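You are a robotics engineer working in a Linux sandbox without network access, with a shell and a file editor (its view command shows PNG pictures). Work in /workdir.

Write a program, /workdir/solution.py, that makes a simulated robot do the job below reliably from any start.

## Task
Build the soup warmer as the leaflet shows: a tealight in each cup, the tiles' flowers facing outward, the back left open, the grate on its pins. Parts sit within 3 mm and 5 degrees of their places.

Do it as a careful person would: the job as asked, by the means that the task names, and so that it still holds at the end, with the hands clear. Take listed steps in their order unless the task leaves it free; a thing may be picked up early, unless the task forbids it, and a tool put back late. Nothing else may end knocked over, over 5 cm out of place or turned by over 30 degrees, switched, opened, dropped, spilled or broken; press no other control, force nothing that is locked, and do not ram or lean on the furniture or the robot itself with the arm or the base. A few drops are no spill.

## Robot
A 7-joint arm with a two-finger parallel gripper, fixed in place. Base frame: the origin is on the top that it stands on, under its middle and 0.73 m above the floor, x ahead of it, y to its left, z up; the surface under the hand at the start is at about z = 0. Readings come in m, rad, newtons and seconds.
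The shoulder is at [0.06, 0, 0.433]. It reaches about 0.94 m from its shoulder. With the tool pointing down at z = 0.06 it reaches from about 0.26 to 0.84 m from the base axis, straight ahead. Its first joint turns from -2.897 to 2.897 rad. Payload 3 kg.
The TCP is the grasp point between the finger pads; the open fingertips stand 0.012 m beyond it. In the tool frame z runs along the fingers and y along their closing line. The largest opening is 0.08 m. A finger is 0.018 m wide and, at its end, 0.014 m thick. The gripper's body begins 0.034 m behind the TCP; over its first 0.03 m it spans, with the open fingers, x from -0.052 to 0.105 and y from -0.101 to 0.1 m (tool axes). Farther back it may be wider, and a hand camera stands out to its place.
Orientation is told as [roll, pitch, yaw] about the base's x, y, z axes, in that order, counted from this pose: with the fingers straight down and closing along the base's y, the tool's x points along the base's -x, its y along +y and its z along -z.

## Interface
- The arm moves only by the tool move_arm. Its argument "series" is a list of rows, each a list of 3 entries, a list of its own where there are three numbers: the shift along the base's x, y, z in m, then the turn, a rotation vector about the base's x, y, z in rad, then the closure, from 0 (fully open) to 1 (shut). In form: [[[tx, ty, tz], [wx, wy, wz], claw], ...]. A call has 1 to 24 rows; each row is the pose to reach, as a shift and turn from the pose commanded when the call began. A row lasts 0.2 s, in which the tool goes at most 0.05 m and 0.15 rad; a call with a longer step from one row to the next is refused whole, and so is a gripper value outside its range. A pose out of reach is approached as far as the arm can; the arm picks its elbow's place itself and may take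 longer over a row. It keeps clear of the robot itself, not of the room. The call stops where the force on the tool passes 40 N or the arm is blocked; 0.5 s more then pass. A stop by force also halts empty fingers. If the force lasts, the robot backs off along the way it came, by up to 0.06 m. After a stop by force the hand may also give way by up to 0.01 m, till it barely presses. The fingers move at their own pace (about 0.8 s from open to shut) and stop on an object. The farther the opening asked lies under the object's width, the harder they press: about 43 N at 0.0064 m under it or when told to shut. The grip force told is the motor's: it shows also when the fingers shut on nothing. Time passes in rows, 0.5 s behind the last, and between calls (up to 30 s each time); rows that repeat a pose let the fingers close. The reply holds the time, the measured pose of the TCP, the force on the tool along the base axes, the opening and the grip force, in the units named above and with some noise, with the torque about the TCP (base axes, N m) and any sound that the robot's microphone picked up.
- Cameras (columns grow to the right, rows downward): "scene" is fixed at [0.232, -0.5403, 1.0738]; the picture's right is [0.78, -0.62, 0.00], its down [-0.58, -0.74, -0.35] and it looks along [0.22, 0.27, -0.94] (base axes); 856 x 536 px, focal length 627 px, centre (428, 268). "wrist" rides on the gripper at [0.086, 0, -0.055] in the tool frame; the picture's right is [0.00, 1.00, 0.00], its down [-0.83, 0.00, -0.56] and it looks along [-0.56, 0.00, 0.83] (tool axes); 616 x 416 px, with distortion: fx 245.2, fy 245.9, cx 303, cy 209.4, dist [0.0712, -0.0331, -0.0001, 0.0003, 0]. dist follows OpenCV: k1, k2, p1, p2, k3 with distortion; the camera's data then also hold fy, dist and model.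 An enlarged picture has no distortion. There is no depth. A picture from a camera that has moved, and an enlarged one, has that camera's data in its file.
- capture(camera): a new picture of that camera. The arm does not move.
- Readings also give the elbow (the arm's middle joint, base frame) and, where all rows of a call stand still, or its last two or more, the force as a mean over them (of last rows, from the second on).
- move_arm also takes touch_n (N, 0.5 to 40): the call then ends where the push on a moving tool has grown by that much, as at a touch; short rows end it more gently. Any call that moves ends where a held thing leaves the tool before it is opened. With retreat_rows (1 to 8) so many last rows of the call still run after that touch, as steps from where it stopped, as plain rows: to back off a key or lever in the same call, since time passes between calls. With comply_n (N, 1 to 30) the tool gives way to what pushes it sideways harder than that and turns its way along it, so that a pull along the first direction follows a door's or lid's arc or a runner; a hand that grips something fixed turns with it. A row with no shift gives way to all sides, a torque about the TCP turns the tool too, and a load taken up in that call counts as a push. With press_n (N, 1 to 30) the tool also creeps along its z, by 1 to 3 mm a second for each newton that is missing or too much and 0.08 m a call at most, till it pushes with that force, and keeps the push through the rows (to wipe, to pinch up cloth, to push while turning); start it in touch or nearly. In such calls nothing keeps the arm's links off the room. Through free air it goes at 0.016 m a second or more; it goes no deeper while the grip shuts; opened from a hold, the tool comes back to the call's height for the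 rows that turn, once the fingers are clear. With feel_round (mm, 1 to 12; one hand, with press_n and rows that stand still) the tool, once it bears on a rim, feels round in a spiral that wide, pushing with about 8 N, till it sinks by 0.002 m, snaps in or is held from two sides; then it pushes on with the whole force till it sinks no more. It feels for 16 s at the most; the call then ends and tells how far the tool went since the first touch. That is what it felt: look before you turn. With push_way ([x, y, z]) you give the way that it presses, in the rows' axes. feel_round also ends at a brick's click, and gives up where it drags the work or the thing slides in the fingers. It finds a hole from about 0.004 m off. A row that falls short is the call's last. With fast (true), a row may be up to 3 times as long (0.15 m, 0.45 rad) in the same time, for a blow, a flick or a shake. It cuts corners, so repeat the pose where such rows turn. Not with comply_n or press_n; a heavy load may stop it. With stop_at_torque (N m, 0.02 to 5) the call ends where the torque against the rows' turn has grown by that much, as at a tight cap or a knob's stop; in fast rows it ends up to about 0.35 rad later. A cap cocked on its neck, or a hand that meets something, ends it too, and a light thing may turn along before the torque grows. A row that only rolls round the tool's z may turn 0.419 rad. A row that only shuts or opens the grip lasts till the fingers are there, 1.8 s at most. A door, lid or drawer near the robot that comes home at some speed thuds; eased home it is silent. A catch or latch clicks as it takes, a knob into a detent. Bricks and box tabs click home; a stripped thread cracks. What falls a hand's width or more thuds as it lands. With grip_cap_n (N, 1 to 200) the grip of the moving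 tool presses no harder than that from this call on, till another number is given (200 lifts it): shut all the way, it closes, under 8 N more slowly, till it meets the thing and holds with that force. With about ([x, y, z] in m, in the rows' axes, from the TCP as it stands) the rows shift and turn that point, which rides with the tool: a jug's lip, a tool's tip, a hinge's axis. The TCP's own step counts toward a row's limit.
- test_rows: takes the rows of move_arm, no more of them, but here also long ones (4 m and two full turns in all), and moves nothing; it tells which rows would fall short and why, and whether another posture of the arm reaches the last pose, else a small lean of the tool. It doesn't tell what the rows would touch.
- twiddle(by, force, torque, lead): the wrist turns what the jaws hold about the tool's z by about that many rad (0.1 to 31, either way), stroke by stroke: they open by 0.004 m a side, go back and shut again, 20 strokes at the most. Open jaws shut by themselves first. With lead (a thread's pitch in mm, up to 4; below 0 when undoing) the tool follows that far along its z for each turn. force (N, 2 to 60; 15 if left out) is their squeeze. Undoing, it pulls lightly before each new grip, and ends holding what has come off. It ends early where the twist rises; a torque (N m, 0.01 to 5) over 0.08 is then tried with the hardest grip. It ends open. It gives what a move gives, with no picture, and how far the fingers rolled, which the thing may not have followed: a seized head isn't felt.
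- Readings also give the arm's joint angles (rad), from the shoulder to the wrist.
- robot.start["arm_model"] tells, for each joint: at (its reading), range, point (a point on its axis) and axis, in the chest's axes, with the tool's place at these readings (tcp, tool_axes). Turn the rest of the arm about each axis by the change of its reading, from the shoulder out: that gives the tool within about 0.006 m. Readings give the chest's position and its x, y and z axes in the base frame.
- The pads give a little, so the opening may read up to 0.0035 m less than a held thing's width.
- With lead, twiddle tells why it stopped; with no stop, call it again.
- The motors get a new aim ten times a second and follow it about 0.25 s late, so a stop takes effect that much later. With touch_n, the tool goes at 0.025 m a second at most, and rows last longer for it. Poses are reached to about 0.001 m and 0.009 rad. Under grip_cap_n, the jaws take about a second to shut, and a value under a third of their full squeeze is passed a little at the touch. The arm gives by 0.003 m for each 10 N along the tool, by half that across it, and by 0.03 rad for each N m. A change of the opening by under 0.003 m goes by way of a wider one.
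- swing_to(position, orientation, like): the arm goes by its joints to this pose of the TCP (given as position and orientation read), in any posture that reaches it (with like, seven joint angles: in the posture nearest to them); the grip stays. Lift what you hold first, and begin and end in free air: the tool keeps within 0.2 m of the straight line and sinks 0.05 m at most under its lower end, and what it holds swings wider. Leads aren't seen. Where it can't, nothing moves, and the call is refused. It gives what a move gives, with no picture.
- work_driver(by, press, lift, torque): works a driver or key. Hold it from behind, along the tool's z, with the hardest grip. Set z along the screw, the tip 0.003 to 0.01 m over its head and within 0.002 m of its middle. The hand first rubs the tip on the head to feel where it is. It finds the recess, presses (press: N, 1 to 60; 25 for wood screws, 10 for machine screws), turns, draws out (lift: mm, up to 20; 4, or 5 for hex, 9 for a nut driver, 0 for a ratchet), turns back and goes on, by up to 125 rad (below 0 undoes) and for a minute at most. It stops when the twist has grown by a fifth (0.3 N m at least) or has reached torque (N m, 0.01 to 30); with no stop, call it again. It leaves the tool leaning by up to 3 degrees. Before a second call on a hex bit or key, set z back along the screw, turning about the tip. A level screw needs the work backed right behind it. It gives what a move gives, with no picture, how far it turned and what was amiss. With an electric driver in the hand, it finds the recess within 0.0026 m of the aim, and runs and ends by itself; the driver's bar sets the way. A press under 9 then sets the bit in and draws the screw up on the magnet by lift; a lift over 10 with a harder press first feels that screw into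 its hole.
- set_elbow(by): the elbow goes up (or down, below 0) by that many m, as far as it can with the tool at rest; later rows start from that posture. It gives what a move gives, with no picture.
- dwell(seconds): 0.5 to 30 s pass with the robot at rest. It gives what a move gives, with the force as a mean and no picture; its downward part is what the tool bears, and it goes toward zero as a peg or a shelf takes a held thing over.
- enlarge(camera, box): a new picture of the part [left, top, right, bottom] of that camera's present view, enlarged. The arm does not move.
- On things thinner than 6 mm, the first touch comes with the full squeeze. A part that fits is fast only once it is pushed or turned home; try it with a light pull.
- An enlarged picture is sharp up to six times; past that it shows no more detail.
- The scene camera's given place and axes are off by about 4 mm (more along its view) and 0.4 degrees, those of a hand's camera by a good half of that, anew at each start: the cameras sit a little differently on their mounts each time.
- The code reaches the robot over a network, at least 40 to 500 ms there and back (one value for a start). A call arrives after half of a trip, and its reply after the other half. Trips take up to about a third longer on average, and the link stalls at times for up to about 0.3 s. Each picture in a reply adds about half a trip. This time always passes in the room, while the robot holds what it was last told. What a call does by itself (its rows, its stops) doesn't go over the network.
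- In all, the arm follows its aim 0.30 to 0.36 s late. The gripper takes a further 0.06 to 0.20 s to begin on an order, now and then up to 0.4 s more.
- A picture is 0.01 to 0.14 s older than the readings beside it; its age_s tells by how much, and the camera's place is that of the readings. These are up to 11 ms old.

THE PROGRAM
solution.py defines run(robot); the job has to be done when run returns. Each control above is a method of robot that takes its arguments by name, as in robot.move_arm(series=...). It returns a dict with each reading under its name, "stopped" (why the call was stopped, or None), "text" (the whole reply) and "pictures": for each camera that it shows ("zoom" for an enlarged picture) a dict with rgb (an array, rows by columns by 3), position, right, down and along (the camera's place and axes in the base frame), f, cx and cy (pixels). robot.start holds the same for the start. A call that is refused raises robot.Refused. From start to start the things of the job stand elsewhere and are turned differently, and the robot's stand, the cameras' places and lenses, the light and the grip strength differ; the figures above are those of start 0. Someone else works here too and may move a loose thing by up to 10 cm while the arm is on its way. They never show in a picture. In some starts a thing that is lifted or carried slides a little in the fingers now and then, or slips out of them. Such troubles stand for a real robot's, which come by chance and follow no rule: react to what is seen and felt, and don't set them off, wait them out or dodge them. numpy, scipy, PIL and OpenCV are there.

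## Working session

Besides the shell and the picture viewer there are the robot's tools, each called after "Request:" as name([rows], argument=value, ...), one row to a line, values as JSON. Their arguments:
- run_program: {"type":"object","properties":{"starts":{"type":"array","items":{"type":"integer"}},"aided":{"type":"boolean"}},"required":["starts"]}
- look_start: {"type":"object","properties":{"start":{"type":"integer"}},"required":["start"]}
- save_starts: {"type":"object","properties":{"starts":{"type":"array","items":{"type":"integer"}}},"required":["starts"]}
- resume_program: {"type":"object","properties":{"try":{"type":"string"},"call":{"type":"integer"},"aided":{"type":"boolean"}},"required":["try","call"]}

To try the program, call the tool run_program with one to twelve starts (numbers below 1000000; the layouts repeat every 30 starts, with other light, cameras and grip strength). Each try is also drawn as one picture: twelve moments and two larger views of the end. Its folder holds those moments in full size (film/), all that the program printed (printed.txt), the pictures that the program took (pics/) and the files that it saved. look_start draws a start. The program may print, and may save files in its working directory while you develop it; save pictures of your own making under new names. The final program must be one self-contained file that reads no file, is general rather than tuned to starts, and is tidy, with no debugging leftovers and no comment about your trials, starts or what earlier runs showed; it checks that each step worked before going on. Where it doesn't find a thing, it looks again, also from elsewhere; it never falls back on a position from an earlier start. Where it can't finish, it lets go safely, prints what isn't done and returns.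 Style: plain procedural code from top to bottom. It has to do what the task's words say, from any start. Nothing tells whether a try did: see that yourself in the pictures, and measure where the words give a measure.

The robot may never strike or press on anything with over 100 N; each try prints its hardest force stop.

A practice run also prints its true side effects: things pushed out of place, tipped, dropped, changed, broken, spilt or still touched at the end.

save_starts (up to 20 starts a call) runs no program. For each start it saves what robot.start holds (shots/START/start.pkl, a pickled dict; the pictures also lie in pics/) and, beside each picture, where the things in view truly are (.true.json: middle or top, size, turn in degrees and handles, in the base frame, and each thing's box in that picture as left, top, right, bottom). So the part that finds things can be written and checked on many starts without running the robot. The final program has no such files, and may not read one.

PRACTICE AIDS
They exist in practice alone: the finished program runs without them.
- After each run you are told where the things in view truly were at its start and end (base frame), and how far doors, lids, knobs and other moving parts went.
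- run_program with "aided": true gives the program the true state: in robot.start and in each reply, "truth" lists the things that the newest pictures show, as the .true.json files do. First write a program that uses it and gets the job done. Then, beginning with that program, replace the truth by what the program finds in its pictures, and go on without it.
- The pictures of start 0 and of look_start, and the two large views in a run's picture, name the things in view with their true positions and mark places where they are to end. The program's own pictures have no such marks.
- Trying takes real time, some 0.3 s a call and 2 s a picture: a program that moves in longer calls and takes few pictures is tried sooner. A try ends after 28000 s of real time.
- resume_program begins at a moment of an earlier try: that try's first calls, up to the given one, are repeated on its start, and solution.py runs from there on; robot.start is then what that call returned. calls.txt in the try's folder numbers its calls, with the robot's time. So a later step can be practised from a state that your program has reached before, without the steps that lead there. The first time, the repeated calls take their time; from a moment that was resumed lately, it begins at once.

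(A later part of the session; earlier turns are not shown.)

Request:
run_program(starts=[240,241,242,243,244,245,246,247,248,249,250,251])

```text
start 240: the program ran to its end; ended at 493 s after 256 calls; force stops 0; side effects: none; picture: runs/027_start240/film.png
truly, at the start (base frame, m): warmer base middle [0.477, -0.13, 0.011], turned -45.0 degrees; candle cup middle [0.602, -0.354, 0.017], turned -176.0 degrees; tealight middle [0.612, -0.265, 0.016], turned -45.0 degrees; candle cup middle [0.633, -0.51, 0.009], turned 130.0 degrees; tealight middle [0.708, -0.355, 0.016], turned 165.0 degrees; grooved post middle [0.469, -0.279, 0.01], turned -172.0 degrees; grooved post middle [0.559, -0.451, 0.037], turned -88.0 degrees; grooved post middle [0.228, -0.088, 0.037], turned 88.0 degrees; grooved post middle [0.29, -0.13, 0.037], turned -95.0 degrees; flowered tile middle [0.711, -0.285, 0.033], turned -45.0 degrees; flowered tile middle [0.744, -0.253, 0.033], turned -45.0 degrees; flowered tile middle [0.776, -0.22, 0.033], turned -45.0 degrees; pot grate middle [0.336, 0.103, 0.021], turned -45.0 degrees; parts board middle [0.686, -0.311, 0.011], turned -45.0 degrees
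truly, at the end (base frame, m): warmer base middle [0.477, -0.13, 0.011], turned -45.0 degrees; candle cup middle [0.458, -0.111, 0.026], turned -157.0 degrees; tealight middle [0.497, -0.151, 0.035], turned -41.0 degrees; candle cup middle [0.497, -0.15, 0.026], turned 97.0 degrees; tealight middle [0.458, -0.11, 0.035], turned -177.0 degrees; grooved post middle [0.478, -0.222, 0.048], turned 137.0 degrees; grooved post middle [0.477, -0.039, 0.048], turned -45.0 degrees; grooved post middle [0.386, -0.131, 0.048], turned 45.0 degrees; grooved post middle [0.569, -0.129, 0.048], turned -45.0 degrees; flowered tile middle [0.432, -0.176, 0.047], turned -45.0 degrees; flowered tile middle [0.523, -0.176, 0.047], turned 45.0 degrees; flowered tile middle [0.432, -0.085, 0.047], turned -135.0 degrees; pot grate middle [0.477, -0.131, 0.081], turned -45.0 degrees; parts board middle [0.298, 0.078, 0.011], turned -45.0 degrees; parts board middle [0.686, -0.311, 0.011], turned -45.0 degrees; leaflet middle [0.518, 0.222, 0.133], turned -45.0 degrees

start 241: the program ran to its end; ended at 561 s after 273 calls; force stops 0; side effects: none; picture: runs/027_start241/film.png
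truly, at the start (base frame, m): warmer base middle [0.552, -0.127, 0.011], turned -45.0 degrees; candle cup middle [0.478, -0.406, 0.009], turned -40.0 degrees; tealight middle [0.674, -0.256, 0.016], turned -46.0 degrees; candle cup middle [0.614, -0.496, 0.009], turned 23.0 degrees; tealight middle [0.755, -0.323, 0.016], turned -10.0 degrees; grooved post middle [0.52, -0.289, 0.01], turned 82.0 degrees; grooved post middle [0.603, -0.354, 0.045], turned 81.0 degrees; grooved post middle [0.384, -0.04, 0.045], turned 41.0 degrees; grooved post middle [0.441, -0.179, 0.037], turned 143.0 degrees; flowered tile middle [0.773, -0.279, 0.033], turned -46.0 degrees; flowered tile middle [0.806, -0.247, 0.033], turned -46.0 degrees; flowered tile middle [0.84, -0.215, 0.033], turned -46.0 degrees; pot grate middle [0.407, 0.103, 0.021], turned -45.0 degrees; leaflet middle [0.615, 0.193, 0.133], turned -45.0 degrees; parts board middle [0.368, 0.078, 0.011], turned -45.0 degrees
truly, at the end (base frame, m): warmer base middle [0.552, -0.127, 0.011], turned -45.0 degrees; candle cup middle [0.572, -0.147, 0.026], turned -20.0 degrees; tealight middle [0.532, -0.108, 0.035], turned -32.0 degrees; candle cup middle [0.532, -0.108, 0.026], turned 57.0 degrees; tealight middle [0.572, -0.147, 0.035], turned -59.0 degrees; grooved post middle [0.552, -0.035, 0.048], turned 45.0 degrees; grooved post middle [0.644, -0.127, 0.048], turned 135.0 degrees; grooved post middle [0.459, -0.127, 0.048], turned 45.0 degrees; grooved post middle [0.552, -0.22, 0.048], turned 135.0 degrees; flowered tile middle [0.506, -0.174, 0.047], turned -45.0 degrees; flowered tile middle [0.598, -0.174, 0.047], turned 45.0 degrees; flowered tile middle [0.506, -0.081, 0.047], turned -135.0 degrees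; pot grate middle [0.552, -0.127, 0.081], turned -45.0 degrees; leaflet middle [0.615, 0.193, 0.133], turned -45.0 degrees; parts board middle [0.747, -0.303, 0.011], turned -46.0 degrees; parts board middle [0.368, 0.078, 0.011], turned -45.0 degrees

start 242: the program ran to its end; ended at 592 s after 245 calls; force stops 0; side effects: none; picture: runs/027_start242/film.png
truly, at the start (base frame, m): warmer base middle [0.346, -0.127, 0.011], turned -71.0 degrees; candle cup middle [0.422, -0.287, 0.009], turned -44.0 degrees; tealight middle [0.576, -0.159, 0.016], turned -45.0 degrees; candle cup middle [0.583, -0.272, 0.017], turned -45.0 degrees; tealight middle [0.636, -0.219, 0.016], turned -45.0 degrees; grooved post middle [0.768, -0.233, 0.045], turned -140.0 degrees; grooved post middle [0.52, -0.364, 0.037], turned 90.0 degrees; grooved post middle [0.242, 0.033, 0.045], turned 138.0 degrees; grooved post middle [0.204, -0.045, 0.037], turned -148.0 degrees; flowered tile middle [0.676, -0.18, 0.033], turned -45.0 degrees; flowered tile middle [0.709, -0.147, 0.033], turned -45.0 degrees; flowered tile middle [0.741, -0.115, 0.033], turned -45.0 degrees; pot grate middle [0.29, 0.215, 0.021], turned -48.0 degrees; leaflet middle [0.496, 0.312, 0.133], turned -45.0 degrees; parts board middle [0.25, 0.192, 0.011], turned -48.0 degrees
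truly, at the end (base frame, m): warmer base middle [0.346, -0.127, 0.011], turned -71.0 degrees; candle cup middle [0.356, -0.153, 0.026], turned -37.0 degrees; tealight middle [0.338, -0.1, 0.035], turned 36.0 degrees; candle cup middle [0.338, -0.1, 0.026], turned -103.0 degrees; tealight middle [0.356, -0.153, 0.035], turned 45.0 degrees; grooved post middle [0.387, -0.044, 0.048], turned -162.0 degrees; grooved post middle [0.428, -0.167, 0.048], turned 109.0 degrees; grooved post middle [0.305, -0.209, 0.048], turned 109.0 degrees; grooved post middle [0.263, -0.086, 0.048], turned -71.0 degrees; flowered tile middle [0.367, -0.188, 0.047], turned 19.0 degrees; flowered tile middle [0.325, -0.065, 0.047], turned -161.0 degrees; pot grate middle [0.345, -0.128, 0.081], turned -71.0 degrees; parts board middle [0.651, -0.205, 0.011], turned -45.0 degrees; parts board middle [0.25, 0.192, 0.011], turned -48.0 degrees

start 243: the program ran to its end; ended at 601 s after 239 calls; force stops 0; side effects: none; picture: runs/027_start243/film.png
truly, at the start (base frame, m): warmer base middle [0.41, 0.014, 0.011], turned -45.0 degrees; candle cup middle [0.4, -0.172, 0.013], turned -57.0 degrees; tealight middle [0.475, -0.143, 0.016], turned -8.0 degrees; candle cup middle [0.432, -0.252, 0.009], turned 112.0 degrees; tealight middle [0.584, -0.23, 0.016], turned -173.0 degrees; grooved post middle [0.587, -0.336, 0.045], turned 27.0 degrees; grooved post middle [0.73, -0.261, 0.037], turned -156.0 degrees; grooved post middle [0.255, 0.078, 0.045], turned 152.0 degrees; grooved post middle [0.315, -0.106, 0.037], turned 97.0 degrees; flowered tile middle [0.641, -0.144, 0.033], turned -45.0 degrees; flowered tile middle [0.673, -0.111, 0.033],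 turned -45.0 degrees; flowered tile middle [0.706, -0.079, 0.033], turned -45.0 degrees; pot grate middle [0.282, 0.23, 0.021], turned -45.0 degrees; leaflet middle [0.461, 0.348, 0.133], turned -45.0 degrees; parts board middle [0.243, 0.206, 0.011], turned -45.0 degrees
truly, at the end (base frame, m): warmer base middle [0.41, 0.014, 0.011], turned -45.0 degrees; candle cup middle [0.391, 0.034, 0.026], turned -76.0 degrees; tealight middle [0.391, 0.033, 0.035], turned 18.0 degrees; candle cup middle [0.43, -0.005, 0.026], turned 143.0 degrees; tealight middle [0.431, -0.005, 0.035], turned -150.0 degrees; grooved post middle [0.41, 0.106, 0.048], turned 45.0 degrees; grooved post middle [0.502, 0.014, 0.048], turned -136.0 degrees; grooved post middle [0.318, 0.014, 0.048], turned 135.0 degrees; grooved post middle [0.41, -0.078, 0.048], turned 134.0 degrees; flowered tile middle [0.457, -0.031, 0.047], turned 45.0 degrees; flowered tile middle [0.363, 0.06, 0.047], turned -135.0 degrees; flowered tile middle [0.365, -0.032, 0.047], turned -45.0 degrees; pot grate middle [0.41, 0.014, 0.081], turned -45.0 degrees; parts board middle [0.243, 0.206, 0.011], turned -45.0 degrees; parts board middle [0.615, -0.169, 0.011], turned -45.0 degrees; leaflet middle [0.461, 0.348, 0.133], turned -45.0 degrees

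start 244: the program ran to its end; ended at 494 s after 232 calls; force stops 0; side effects: none; picture: runs/027_start244/film.png
truly, at the start (base frame, m): warmer base middle [0.481, -0.057, 0.011], turned -45.0 degrees; candle cup middle [0.574, -0.274, 0.017], turned -67.0 degrees; tealight middle [0.439, -0.184, 0.008], turned -57.0 degrees; candle cup middle [0.428, -0.353, 0.009], turned 22.0 degrees; tealight middle [0.676, -0.238, 0.016], turned -152.0 degrees; grooved post middle [0.75, -0.422, 0.037], turned 20.0 degrees; grooved post middle [0.57, -0.38, 0.01], turned -145.0 degrees; grooved post middle [0.345, -0.008, 0.045], turned -116.0 degrees; grooved post middle [0.279, -0.114, 0.037], turned 97.0 degrees; flowered tile middle [0.711, -0.215, 0.033], turned -45.0 degrees; flowered tile middle [0.744, -0.182, 0.033], turned -45.0 degrees; flowered tile middle [0.776, -0.15, 0.033], turned -45.0 degrees; pot grate middle [0.343, 0.165, 0.021], turned -43.0 degrees; leaflet middle [0.532, 0.277, 0.133], turned -45.0 degrees; parts board middle [0.305, 0.139, 0.011], turned -43.0 degrees
truly, at the end (base frame, m): warmer base middle [0.481, -0.057, 0.011], turned -45.0 degrees; candle cup middle [0.462, -0.037, 0.026], turned -40.0 degrees; tealight middle [0.501, -0.078, 0.035], turned -46.0 degrees; candle cup middle [0.501, -0.077, 0.026], turned 54.0 degrees; tealight middle [0.462, -0.037, 0.035], turned -87.0 degrees; grooved post middle [0.573, -0.057, 0.048], turned 46.0 degrees; grooved post middle [0.481, -0.149, 0.048], turned 135.0 degrees; grooved post middle [0.389, -0.057, 0.048], turned -135.0 degrees; grooved post middle [0.481, 0.035, 0.048], turned 134.0 degrees; flowered tile middle [0.526, -0.104, 0.047], turned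 45.0 degrees; flowered tile middle [0.435, -0.103, 0.047], turned -45.0 degrees; flowered tile middle [0.434, -0.011, 0.047], turned -135.0 degrees; pot grate middle [0.481, -0.058, 0.081], turned -45.0 degrees; parts board middle [0.305, 0.139, 0.011], turned -43.0 degrees; leaflet middle [0.532, 0.277, 0.133], turned -45.0 degrees; parts board middle [0.684, -0.242, 0.011], turned -45.0 degrees

start 245: the program ran to its end; ended at 526 s after 271 calls; force stops 0; side effects: none; picture: runs/027_start245/film.png
truly, at the start (base frame, m): warmer base middle [0.446, -0.092, 0.011], turned -45.0 degrees; candle cup middle [0.469, -0.249, 0.013], turned 65.0 degrees; tealight middle [0.583, -0.232, 0.016], turned -46.0 degrees; candle cup middle [0.497, -0.44, 0.009], turned -50.0 degrees; tealight middle [0.662, -0.336, 0.016], turned -120.0 degrees; grooved post middle [0.612, -0.382, 0.045], turned 83.0 degrees; grooved post middle [0.437, -0.335, 0.037], turned -97.0 degrees; grooved post middle [0.208, 0.187, 0.045], turned -73.0 degrees; grooved post middle [0.303, -0.08, 0.037], turned 4.0 degrees; flowered tile middle [0.682, -0.254, 0.033], turned -46.0 degrees; flowered tile middle [0.715, -0.222, 0.033], turned -46.0 degrees; flowered tile middle [0.748, -0.19, 0.033], turned -46.0 degrees; pot grate middle [0.3, 0.138, 0.021], turned -45.0 degrees; leaflet middle [0.496, 0.242, 0.133], turned -45.0 degrees; parts board middle [0.656, -0.279, 0.011], turned -46.0 degrees; parts board middle [0.262, 0.113, 0.011], turned -45.0 degrees
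truly, at the end (base frame, m): warmer base middle [0.446, -0.092, 0.011], turned -45.0 degrees; candle cup middle [0.465, -0.111, 0.026], turned 80.0 degrees; tealight middle [0.465, -0.111, 0.035], turned -37.0 degrees; candle cup middle [0.425, -0.072, 0.026], turned -11.0 degrees; tealight middle [0.425, -0.072, 0.035], turned -162.0 degrees; grooved post middle [0.446, -0.183, 0.048], turned 134.0 degrees; grooved post middle [0.537, -0.092, 0.048], turned -45.0 degrees; grooved post middle [0.354, -0.092, 0.048], turned -135.0 degrees; grooved post middle [0.446, 0.0, 0.048], turned 45.0 degrees; flowered tile middle [0.492, -0.137, 0.047], turned 45.0 degrees; flowered tile middle [0.401, -0.138, 0.047], turned -45.0 degrees; flowered tile middle [0.4, -0.046, 0.047], turned -135.0 degrees; pot grate middle [0.446, -0.092, 0.081], turned -45.0 degrees; leaflet middle [0.496, 0.242, 0.133], turned -45.0 degrees; parts board middle [0.262, 0.113, 0.011], turned -45.0 degrees; parts board middle [0.658, -0.277, 0.011], turned -46.0 degrees

start 246: the program ran to its end; ended at 522 s after 235 calls; force stops 1, the hardest at 40 N; side effects: none; picture: runs/027_start246/film.png
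truly, at the start (base frame, m): warmer base middle [0.552, -0.127, 0.011], turned -45.0 degrees; candle cup middle [0.552, -0.329, 0.013], turned 111.0 degrees; tealight middle [0.682, -0.265, 0.016], turned -45.0 degrees; candle cup middle [0.599, -0.394, 0.009], turned -93.0 degrees; tealight middle [0.707, -0.341, 0.016], turned -24.0 degrees; grooved post middle [0.581, -0.27, 0.037], turned -77.0 degrees; grooved post middle [0.752, -0.047, 0.037], turned -124.0 degrees; grooved post middle [0.373, -0.145, 0.037], turned -42.0 degrees; grooved post middle [0.426, -0.101, 0.037], turned -52.0 degrees; flowered tile middle [0.782, -0.285, 0.033], turned -45.0 degrees; flowered tile middle [0.815, -0.253, 0.033], turned -45.0 degrees; flowered tile middle [0.847, -0.22, 0.033], turned -45.0 degrees; pot grate middle [0.376, 0.13, 0.021], turned -45.0 degrees; parts board middle [0.337, 0.105, 0.011], turned -45.0 degrees; leaflet middle [0.602, 0.207, 0.133], turned -45.0 degrees
truly, at the end (base frame, m): warmer base middle [0.552, -0.127, 0.011], turned -45.0 degrees; candle cup middle [0.572, -0.147, 0.026], turned 128.0 degrees; tealight middle [0.532, -0.107, 0.035], turned -32.0 degrees; candle cup middle [0.532, -0.107, 0.026], turned -22.0 degrees; tealight middle [0.572, -0.147, 0.035], turned -12.0 degrees; grooved post middle [0.552, -0.035, 0.048], turned -44.0 degrees; grooved post middle [0.46, -0.127, 0.048], turned -135.0 degrees; grooved post middle [0.552, -0.219, 0.048], turned -45.0 degrees; grooved post middle [0.644, -0.127, 0.048], turned -45.0 degrees; flowered tile middle [0.506, -0.173, 0.047], turned -45.0 degrees; flowered tile middle [0.598, -0.173, 0.047], turned 45.0 degrees; flowered tile middle [0.507, -0.081, 0.047], turned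 -135.0 degrees; pot grate middle [0.553, -0.127, 0.081], turned -45.0 degrees; parts board middle [0.757, -0.311, 0.011], turned -45.0 degrees; leaflet middle [0.602, 0.207, 0.133], turned -45.0 degrees; parts board middle [0.337, 0.105, 0.011], turned -45.0 degrees

start 247: the program ran to its end; ended at 568 s after 249 calls; force stops 0; side effects: none; picture: runs/027_start247/film.png
truly, at the start (base frame, m): warmer base middle [0.461, 0.187, 0.011], turned -176.0 degrees; candle cup middle [0.721, 0.076, 0.009], turned -110.0 degrees; tealight middle [0.67, 0.295, 0.016], turned 0.0 degrees; candle cup middle [0.772, 0.232, 0.017], turned -80.0 degrees; tealight middle [0.811, 0.308, 0.016], turned 138.0 degrees; grooved post middle [0.667, 0.203, 0.045], turned -114.0 degrees; grooved post middle [0.659, 0.13, 0.037], turned -30.0 degrees; grooved post middle [0.293, 0.195, 0.045], turned -2.0 degrees; grooved post middle [0.115, 0.326, 0.045], turned -77.0 degrees; flowered tile middle [0.755, 0.351, 0.033], turned 0.0 degrees; flowered tile middle [0.755, 0.397, 0.033], turned 0.0 degrees; flowered tile middle [0.755, 0.443, 0.033], turned 0.0 degrees; pot grate middle [0.215, 0.36, 0.021], turned 0.0 degrees; parts board middle [0.755, 0.315, 0.011], turned 0.0 degrees
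truly, at the end (base frame, m): warmer base middle [0.459, 0.186, 0.011], turned -176.0 degrees; candle cup middle [0.432, 0.184, 0.026], turned -90.0 degrees; tealight middle [0.487, 0.189, 0.035], turned -4.0 degrees; candle cup middle [0.487, 0.188, 0.026], turned -79.0 degrees; tealight middle [0.432, 0.185, 0.035], turned -168.0 degrees; grooved post middle [0.52, 0.255, 0.048], turned -86.0 degrees; grooved post middle [0.39, 0.247, 0.048], turned 4.0 degrees; grooved post middle [0.399, 0.117, 0.048], turned 4.0 degrees; grooved post middle [0.528, 0.126, 0.048], turned -177.0 degrees; flowered tile middle [0.524, 0.191, 0.047], turned 93.0 degrees; flowered tile middle [0.395, 0.181, 0.047], turned -86.0 degrees; flowered tile middle [0.456, 0.251, 0.047], turned -176.0 degrees; pot grate middle [0.46, 0.186, 0.081], turned 4.0 degrees; parts board middle [0.205, 0.315, 0.011], turned 0.0 degrees; parts board middle [0.755, 0.315, 0.011], turned 0.0 degrees; leaflet middle [0.292, 0.568, 0.133], turned 0.0 degrees

start 248: the program ran to its end; ended at 553 s after 249 calls; force stops 0; side effects: none; picture: runs/027_start248/film.png
truly, at the start (base frame, m): warmer base middle [0.364, -0.175, 0.011], turned 49.0 degrees; candle cup middle [0.536, -0.239, 0.017], turned 70.0 degrees; tealight middle [0.612, -0.194, 0.016], turned -45.0 degrees; candle cup middle [0.495, -0.396, 0.009], turned 75.0 degrees; tealight middle [0.69, -0.292, 0.016], turned -72.0 degrees; grooved post middle [0.622, -0.295, 0.045], turned -153.0 degrees; grooved post middle [0.842, -0.159, 0.037], turned 118.0 degrees; grooved post middle [0.192, 0.1, 0.047], turned -44.0 degrees; grooved post middle [0.3, -0.038, 0.045], turned -108.0 degrees; flowered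 tile middle [0.711, -0.215, 0.033], turned -45.0 degrees; flowered tile middle [0.744, -0.182, 0.033], turned -45.0 degrees; flowered tile middle [0.776, -0.15, 0.033], turned -45.0 degrees; pot grate middle [0.333, 0.172, 0.021], turned -44.0 degrees; leaflet middle [0.531, 0.277, 0.133], turned -45.0 degrees; parts board middle [0.294, 0.147, 0.011], turned -44.0 degrees
truly, at the end (base frame, m): warmer base middle [0.364, -0.175, 0.011], turned 49.0 degrees; candle cup middle [0.383, -0.155, 0.026], turned 71.0 degrees; tealight middle [0.384, -0.155, 0.035], turned -54.0 degrees; candle cup middle [0.347, -0.197, 0.026], turned 78.0 degrees; tealight middle [0.347, -0.197, 0.035], turned -95.0 degrees; grooved post middle [0.456, -0.17, 0.048], turned -131.0 degrees; grooved post middle [0.37, -0.267, 0.048], turned 139.0 degrees; grooved post middle [0.273, -0.182, 0.048], turned -42.0 degrees; grooved post middle [0.358, -0.084, 0.048], turned -131.0 degrees; flowered tile middle [0.413, -0.219, 0.047], turned 49.0 degrees; flowered tile middle [0.321, -0.224, 0.047], turned -41.0 degrees; flowered tile middle [0.407, -0.127, 0.047], turned 139.0 degrees; pot grate middle [0.364, -0.175, 0.081], turned -131.0 degrees; parts board middle [0.294, 0.147, 0.011], turned -44.0 degrees; parts board middle [0.685, -0.241, 0.011], turned -45.0 degrees

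start 249: the program ran to its end; ended at 568 s after 253 calls; force stops 0; side effects: none; picture: runs/027_start249/film.png
truly, at the start (base frame, m): warmer base middle [0.445, -0.021, 0.011], turned -45.0 degrees; candle cup middle [0.35, -0.263, 0.009], turned 66.0 degrees; tealight middle [0.576, -0.159, 0.016], turned -45.0 degrees; candle cup middle [0.524, -0.329, 0.009], turned -114.0 degrees; tealight middle [0.593, -0.247, 0.016], turned 82.0 degrees; grooved post middle [0.434, -0.223, 0.037], turned -17.0 degrees; grooved post middle [0.81, -0.043, 0.037], turned 99.0 degrees; grooved post middle [0.245, -0.075, 0.037], turned 124.0 degrees; grooved post middle [0.27, 0.068, 0.045], turned -124.0 degrees; flowered tile middle [0.676, -0.179, 0.033], turned -45.0 degrees; flowered tile middle [0.709, -0.147, 0.033], turned -45.0 degrees; flowered tile middle [0.741, -0.114, 0.033], turned -45.0 degrees; pot grate middle [0.3, 0.209, 0.021], turned -45.0 degrees
truly, at the end (base frame, m): warmer base middle [0.446, -0.022, 0.011], turned -45.0 degrees; candle cup middle [0.465, -0.04, 0.026], turned 102.0 degrees; tealight middle [0.426, -0.003, 0.035], turned -31.0 degrees; candle cup middle [0.426, -0.003, 0.026], turned -70.0 degrees; tealight middle [0.466, -0.04, 0.035], turned 101.0 degrees; grooved post middle [0.446, 0.07, 0.048], turned 45.0 degrees; grooved post middle [0.538, -0.021, 0.048], turned 136.0 degrees; grooved post middle [0.446, -0.114, 0.048], turned 135.0 degrees; grooved post middle [0.354, -0.022, 0.048], turned -135.0 degrees; flowered tile middle [0.4, 0.024, 0.047], turned -135.0 degrees; flowered tile middle [0.493, -0.067, 0.047], turned 46.0 degrees; flowered tile middle [0.401, -0.068, 0.047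], turned -45.0 degrees; pot grate middle [0.447, -0.022, 0.081], turned -45.0 degrees; parts board middle [0.262, 0.184, 0.011], turned -45.0 degrees; parts board middle [0.652, -0.204, 0.011], turned -45.0 degrees; leaflet middle [0.489, 0.317, 0.133], turned -45.0 degrees

start 250: the program ran to its end; ended at 562 s after 273 calls; force stops 1, the hardest at 40 N; side effects: none; picture: runs/027_start250/film.png
truly, at the start (base frame, m): warmer base middle [0.339, -0.172, 0.011], turned -47.0 degrees; candle cup middle [0.603, -0.298, 0.017], turned -179.0 degrees; tealight middle [0.547, -0.219, 0.016], turned 130.0 degrees; candle cup middle [0.515, -0.417, 0.009], turned -76.0 degrees; tealight middle [0.7, -0.28, 0.016], turned -10.0 degrees; grooved post middle [0.6, -0.429, 0.037], turned -101.0 degrees; grooved post middle [0.781, -0.112, 0.037], turned 163.0 degrees; grooved post middle [0.31, 0.021, 0.045], turned 146.0 degrees; grooved post middle [0.266, -0.091, 0.01], turned 144.0 degrees; flowered tile middle [0.723, -0.232, 0.033], turned -46.0 degrees; flowered tile middle [0.756, -0.2, 0.033], turned -46.0 degrees; flowered tile middle [0.789, -0.168, 0.033], turned -46.0 degrees; pot grate middle [0.335, 0.176, 0.021], turned -43.0 degrees; leaflet middle [0.532, 0.277, 0.133], turned -45.0 degrees; parts board middle [0.297, 0.15, 0.011], turned -43.0 degrees
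truly, at the end (base frame, m): warmer base middle [0.339, -0.172, 0.011], turned -47.0 degrees; candle cup middle [0.358, -0.192, 0.026], turned 178.0 degrees; tealight middle [0.358, -0.192, 0.035], turned 123.0 degrees; candle cup middle [0.32, -0.151, 0.026], turned -62.0 degrees; tealight middle [0.32, -0.15, 0.035], turned 66.0 degrees; grooved post middle [0.336, -0.263, 0.048], turned -137.0 degrees; grooved post middle [0.342, -0.08, 0.048], turned -137.0 degrees; grooved post middle [0.247, -0.169, 0.048], turned 133.0 degrees; grooved post middle [0.43, -0.175, 0.048], turned 42.0 degrees; flowered tile middle [0.383, -0.218, 0.047], turned 43.0 degrees; flowered tile middle [0.291, -0.216, 0.047], turned -47.0 degrees; flowered tile middle [0.295, -0.125, 0.047], turned -137.0 degrees; pot grate middle [0.338, -0.171, 0.081], turned -47.0 degrees; parts board middle [0.297, 0.15, 0.011], turned -43.0 degrees; parts board middle [0.697, -0.257, 0.011], turned -46.0 degrees

start 251: the program ran to its end; ended at 453 s after 237 calls; force stops 0; side effects: none; picture: runs/027_start251/film.png
truly, at the start (base frame, m): warmer base middle [0.38, 0.3, 0.011], turned 0.0 degrees; candle cup middle [0.524, 0.197, 0.017], turned 141.0 degrees; tealight middle [0.57, 0.295, 0.016], turned 0.0 degrees; candle cup middle [0.696, 0.184, 0.017], turned -90.0 degrees; tealight middle [0.696, 0.309, 0.016], turned -29.0 degrees; grooved post middle [0.675, 0.133, 0.037], turned -60.0 degrees; grooved post middle [0.698, 0.516, 0.037], turned 18.0 degrees; grooved post middle [0.334, 0.181, 0.037], turned -46.0 degrees; grooved post middle [0.208, 0.242, 0.045], turned -24.0 degrees; flowered tile middle [0.655, 0.351, 0.033], turned 0.0 degrees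; flowered tile middle [0.655, 0.397, 0.033], turned 0.0 degrees; flowered tile middle [0.655, 0.443, 0.033], turned 0.0 degrees; pot grate middle [0.115, 0.36, 0.021], turned 0.0 degrees; leaflet middle [0.18, 0.572, 0.133], turned 0.0 degrees; parts board middle [0.105, 0.315, 0.011], turned 0.0 degrees
truly, at the end (base frame, m): warmer base middle [0.38, 0.3, 0.011], turned 0.0 degrees; candle cup middle [0.408, 0.3, 0.026], turned 158.0 degrees; tealight middle [0.408, 0.3, 0.035], turned 9.0 degrees; candle cup middle [0.352, 0.3, 0.026], turned -106.0 degrees; tealight middle [0.352, 0.301, 0.035], turned 27.0 degrees; grooved post middle [0.315, 0.365, 0.048], turned 0.0 degrees; grooved post middle [0.445, 0.235, 0.048], turned -89.0 degrees; grooved post middle [0.445, 0.365, 0.048], turned -1.0 degrees; grooved post middle [0.315, 0.235, 0.048], turned 0.0 degrees; flowered tile middle [0.444, 0.299, 0.047], turned 90.0 degrees; flowered tile middle [0.314, 0.3, 0.047], turned -90.0 degrees; flowered tile middle [0.379, 0.234, 0.047], turned 0.0 degrees; pot grate middle [0.38, 0.3, 0.081], turned 0.0 degrees; parts board middle [0.105, 0.315, 0.011], turned 0.0 degrees; leaflet middle [0.18, 0.572, 0.133], turned 0.0 degrees; parts board middle [0.655, 0.313, 0.011], turned 0.0 degrees
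```

```bash
cd /workdir; for r in runs/027_*; do echo "== $r $(cat $r/printed.txt | head -3) $(tail -1 $r/log.txt)"; grep -E 'LOSE|INSERT|SET_DOWN|SPOT|SLIDE|REFUSED|failed|Trace|left the tool|its limit|heard|feel_round' $r/log.txt | cut -c1-190 | head -12; done; grep INSPECT runs/027_start242/log.txt
```

```text
== runs/027_start240  256 END cpu 71 t 493
 98 CHOOSE post cost 6.8 part (468.9 -280.0 10.0 y143.5 t90.0) hand (480.2 -288.3 20.0 y-36.5 t0.1) -> (381.2 -398.0 20.0 y-85.2 t0.0) SPOT t181 [-0.44  0.39  0.14  2.57  0.09  0.27  0.64]
105 SET_DOWN
147  MOVE {'press_n': 12, 'feel_round': 3, 'push_way': [0, 0, -1]} z69.1 F [-0.6, -0.6, 1.3] T [0.01, 0.03, 0.0] gap 0.0198 mean force: [-1.66, 2.05, 6.38] / the tool went since the first to
== runs/027_start241  273 END cpu 80 t 561
109  MOVE {'press_n': 12, 'feel_round': 3, 'push_way': [0, 0, -1]} z60.0 F [-1.1, 0.8, 2.2] T [0.0, -0.01, -0.04] gap 0.0192 mean force: [-2.3, 0.48, 6.82] / the tool went since the first to
216 INSERT False gap 3.8
221 INSERT False gap 3.8
== runs/027_start242  245 END cpu 82 t 592
139 CHOOSE post cost 29.1 part (203.6 -45.4 36.8 y33.4 t0.0) hand (210.1 -41.0 52.6 y33.4 t64.0) -> (421.6 -355.5 52.3 y-44.5 t64.0) SPOT t317 [-0.1   0.38 -0.35  2.57 -0.5   0.84 -0.33]
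145 SET_DOWN
168  MOVE {'press_n': 12, 'feel_round': 3, 'push_way': [0, 0, -1]} z66.7 F [-0.8, 1.2, 1.6] T [0.03, 0.06, -0.08] gap 0.0197 mean force: [-0.6, 0.07, 6.34] / the tool went since the first to
== runs/027_start243  239 END cpu 80 t 600
== runs/027_start244  232 END cpu 66 t 494
== runs/027_start245  271 END cpu 85 t 526
 56  LOSE cup (496.6 -439.1 9.0 y-23.8 t0.1)
165  MOVE {'press_n': 12, 'feel_round': 3, 'push_way': [0, 0, -1]} z68.8 F [-1.2, 1.5, 0.6] T [0.04, 0.05, -0.01] gap 0.0198 mean force: [-1.3, 0.18, 6.36] / the tool went since the first to
248  LOSE grate (300.3 138.5 20.4 y135.0 t0.1)
== runs/027_start246  235 END cpu 72 t 521
 60   MOVE {'touch_n': 12} z34.5 F [-1.0, -0.6, -0.1] T [0.0, 0.01, -0.03] gap 0.0446 stops so far: 1, the hardest at 40 N / stopped in row 6: the force on the tool passed its limit at 40 N 
== runs/027_start247  249 END cpu 76 t 568
 57  MOVE {'press_n': 12, 'feel_round': 3, 'push_way': [0, 0, -1]} z35.3 F [-0.7, -0.4, 1.1] T [0.05, 0.03, 0.02] gap 0.0437 mean force: [-0.64, -0.75, 7.57] / the tool went since the first 
 76 CHOOSE tealight cost 21.6 part (811.3 308.3 16.0 y6.2 t0.0) hand (816.1 310.1 38.1 y20.0 t17.0) -> (748.5 292.0 38.1 y20.0 t17.0) SLIDE t167 [ 0.4   0.46  0.01  2.47  0.01  0.2  -0.18]
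 84 LOSE tealight (745.0 290.2 16.1 y6.2 t0.0)
100 INSERT False gap 37.0
139  MOVE {'press_n': 12, 'feel_round': 3, 'push_way': [0, 0, -1]} z69.6 F [-0.6, 0.4, 0.9] T [0.02, -0.02, 0.01] gap 0.0199 mean force: [-2.85, -0.56, 6.59] / the tool went since the first 
== runs/027_start248  249 END cpu 74 t 553
144  MOVE {'press_n': 12, 'feel_round': 3, 'push_way': [0, 0, -1]} z68.2 F [-0.2, -0.4, 1.6] T [-0.01, 0.01, -0.02] gap 0.0196 mean force: [-0.34, 1.51, 5.84] / the tool went since the first
147 CHOOSE post cost 31.7 part (191.6 99.3 46.3 y44.6 t0.1) hand (197.3 99.3 69.0 y-0.4 t45.1) -> (523.7 -34.3 59.2 y-48.7 t45.0) SPOT t309 [-0.49  0.26  0.14  2.67  0.22  0.67  0.16]
153 SET_DOWN
== runs/027_start249  253 END cpu 90 t 568
 36 INSERT False gap 44.5
 93  MOVE {'press_n': 12, 'feel_round': 3, 'push_way': [0, 0, -1]} z47.7 F [0.6, 0.6, 0.3] T [-0.01, 0.01, 0.02] gap 0.0364 mean force: [-2.12, 0.34, 7.81] / the tool went since the first to
111  MOVE {'press_n': 12, 'feel_round': 3, 'push_way': [0, 0, -1]} z70.7 F [-0.8, -0.1, 0.8] T [0.02, 0.01, 0.03] gap 0.0198 mean force: [-2.12, -0.41, 6.35] / the tool went since the first 
162  MOVE {'press_n': 12, 'feel_round': 3, 'push_way': [0, 0, -1]} z65.2 F [-1.2, -0.1, 1.2] T [0.03, 0.01, 0.0] gap 0.0198 mean force: [-2.19, 0.38, 6.04] / the tool went since the first to
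174  MOVE {} z142.8 F [0.1, 0.3, -0.3] T [-0.01, 0.0, 0.02] gap 0.0003 stopped in row 5: the held thing left the tool
174 TRAVEL failed (492.2 -67.3 157.0 y45.2 t0.0) (678.8 -179.3 142.8 y-44.8 t0.3)
174 LOSE tile (679.6 -180.1 126.5 y-44.8 t0.3)
== runs/027_start250  273 END cpu 94 t 562
 93 CHOOSE post cost 8.0 part (265.8 -90.5 10.4 y-126.1 t90.0) hand (260.8 -91.4 34.5 y-170.0 t17.0) -> (215.8 -91.4 34.5 y-170.0 t17.0) SLIDE t183 [-0.55  0.26  0.02  2.84  0.01  0.26  0.03
101 MOVE {'press_n': 5, 'push_way': [0, 0, -1]} z34.2 F [-0.3, -0.4, 2.4] T [0.05, -0.03, 0.0] gap 0.0003 stops so far: 1, the hardest at 40 N / stopped in row 9: the force on the tool passe
102 LOSE post (242.6 -90.5 10.1 y-126.0 t89.8)
106 CHOOSE post cost 15.4 part (249.5 -86.4 10.0 y-125.6 t90.0) hand (250.1 -86.8 15.4 y144.4 t6.0) -> (533.5 -42.6 15.4 y49.9 t6.0) SPOT t214 [-0.66 -0.04 -0.08  2.85  0.22  0.65 -2.92]
113 SET_DOWN
115   REFUSED swing_to {'position': [0.5339658908464313, -0.04204055816620539, 0.1312470144809066], 'orientation': [0.0, -0.10471975511966014, 0.8715543024520326], 'like': [-0.30267659295986
116   REFUSED swing_to {'position': [0.46040691715676174, -0.06735614057694117, 0.12474422401346297], 'orientation': [-0.14115734622842224, 0.07828138004241136, 1.6959875244843556], 'like': 
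238  REFUSED swing_to {'position': [0.2982777532773515, -0.13383886235750558, 0.20827541392511412], 'orientation': [-0.04823413065038057, 0.2298448499631498, 0.7542911806814034], 'like': [0.
240  REFUSED swing_to {'position': [0.2982777532773515, -0.13383886235750558, 0.20827541392511412], 'orientation': [-0.04823413065038057, 0.2298448499631498, 0.7542911806814034], 'like': [0.
241  REFUSED swing_to {'position': [0.5017506995830981, -0.1726063633606052, 0.1752165426278883], 'orientation': [-0.34153176392507195, 0.33888667538012074, 1.2919282489898214], 'like': [0.6
== runs/027_start251  237 END cpu 68 t 453
122  MOVE {'press_n': 12, 'feel_round': 3, 'push_way': [0, 0, -1]} z68.8 F [-1.8, 0.3, 0.8] T [0.03, -0.02, 0.02] gap 0.0198 mean force: [-0.29, -0.1, 7.08] / the tool went since the first t
143   LOSE post (207.5 243.8 46.7 y90.9 t0.2)
229 INSPECT [227, 229] po 1.76 c0.78 d1.1 | po 1.71 c0.80 d0.6 | po 1.59 c0.78 d1.1 | po 1.80 c0.83 d0.8 | cu 0.76 c0.10 d1.1 | cu 0.95 c0.19 d2.2 | ti 1.75 c0.81 d1.4 2.5/-4.7 | ti 1.63 c0.75 d0.5 2.7/-5.9 | ti 1.61 c0.68 d0.6 2.3/-4.0 | te 1.92 c0.96 d0.5 | te 1.98 c0.98 d0.5
```

View /workdir/runs/027_start242/film.png

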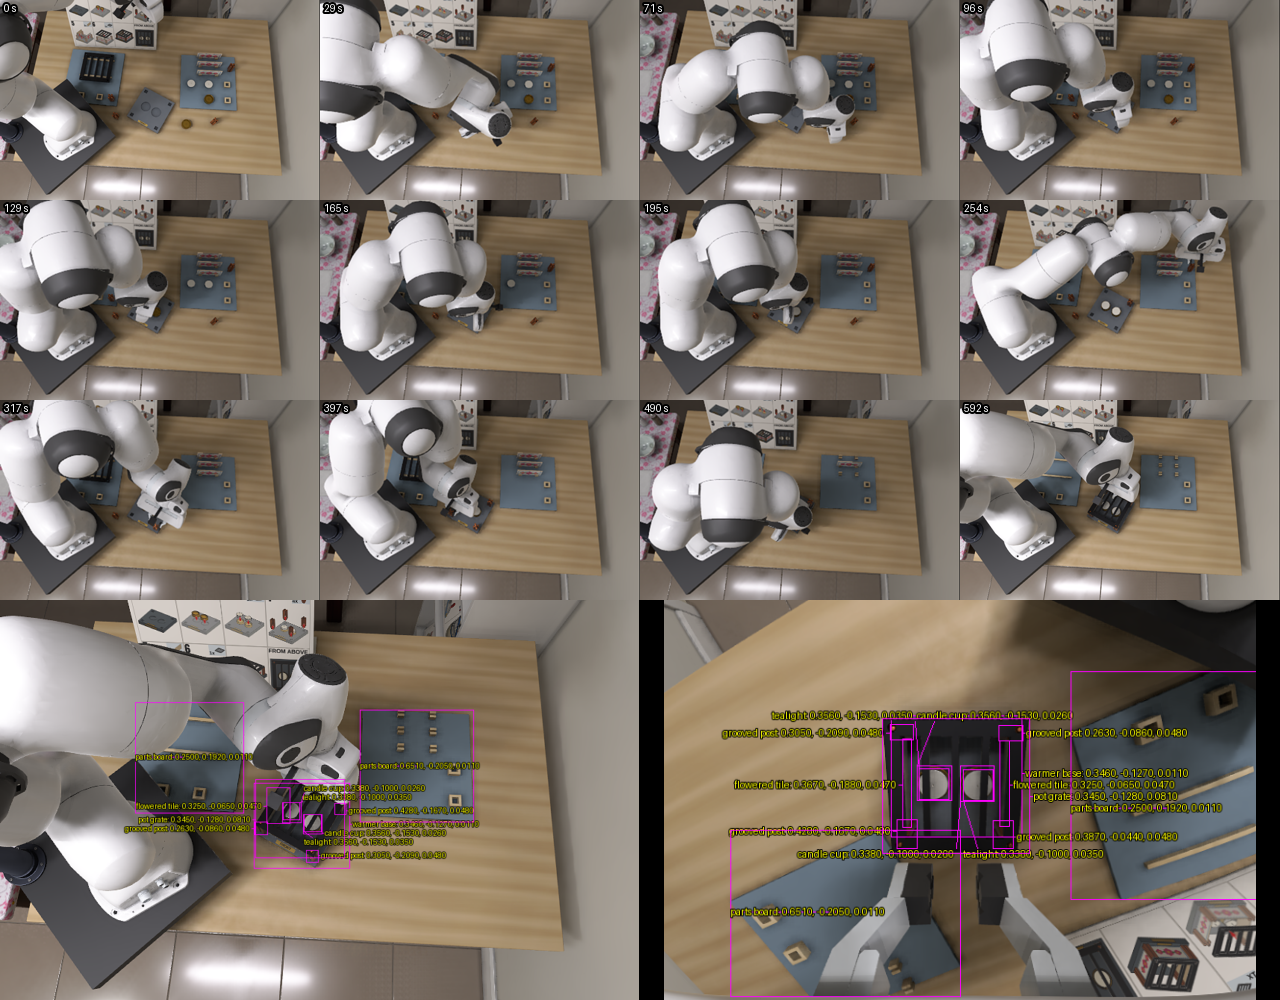

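```bash
cd /workdir; ls runs/027_start242/pics | tail -16; ls runs/027_start242/film | tail -5; for n in 021 022 026 027; do echo $n $(cat runs/${n}_*/log.txt | grep -c feel_round) $(cat runs/${n}_*/log.txt | grep -c 'INSERT False'); done
```

```text
267_wrist.json
267_wrist.png
270_wrist.json
270_wrist.png
272_wrist.json
272_wrist.png
274_zoom.json
274_zoom.png
279_wrist.json
279_wrist.png
280_zoom.json
280_zoom.png
283_zoom.json
283_zoom.png
286_zoom.json
286_zoom.png
07_254s.png
08_317s.png
09_397s.png
10_490s.png
11_592s.png
021 6 7
022 7 4
026 11 3
027 11 4
```

```bash
cd /workdir; python3 - <<'E'
import cv2,numpy as np
a=[cv2.imread(f'runs/027_start242/pics/{n}_wrist.png') for n in (267,270)]
cv2.imwrite('v/a.png',np.hstack(a))
E
grep -h feel_round runs/027_*/log.txt | sed 's/.*mean force//' | cut -c1-220
```

```text
: [-1.66, 2.05, 6.38] / the tool went since the first touch: [0.0, 0.0005, -0.0095] / stopped in row 12: it sank and bears again, or is held from two sides
: [-2.3, 0.48, 6.82] / the tool went since the first touch: [-0.0006, -0.0008, -0.0098] / stopped in row 12: it sank and bears again, or is held from two sides
: [-0.6, 0.07, 6.34] / the tool went since the first touch: [0.0007, -0.0016, 0.0001] / stopped in row 12: it sank and bears again, or is held from two sides
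: [-1.3, 0.18, 6.36] / the tool went since the first touch: [0.0009, -0.0015, 0.0002] / stopped in row 12: it sank and bears again, or is held from two sides
: [-0.64, -0.75, 7.57] / the tool went since the first touch: [-0.0036, -0.0007, -0.004] / stopped in row 12: it sank and bears again, or is held from two sides
: [-2.85, -0.56, 6.59] / the tool went since the first touch: [0.0, -0.0014, -0.0098] / stopped in row 12: it sank and bears again, or is held from two sides
: [-0.34, 1.51, 5.84] / the tool went since the first touch: [0.0, 0.0004, -0.0096] / stopped in row 12: it sank and bears again, or is held from two sides
: [-2.12, 0.34, 7.81] / the tool went since the first touch: [-0.0019, -0.0027, -0.0034] / stopped in row 12: it sank and bears again, or is held from two sides
: [-2.12, -0.41, 6.35] / the tool went since the first touch: [-0.0001, 0.0004, -0.0095] / stopped in row 12: it sank and bears again, or is held from two sides
: [-2.19, 0.38, 6.04] / the tool went since the first touch: [0.0, 0.0, -0.0096] / stopped in row 12: it sank and bears again, or is held from two sides
: [-0.29, -0.1, 7.08] / the tool went since the first touch: [0.0015, 0.0021, -0.0107] / stopped in row 12: it sank and bears again, or is held from two sides
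```

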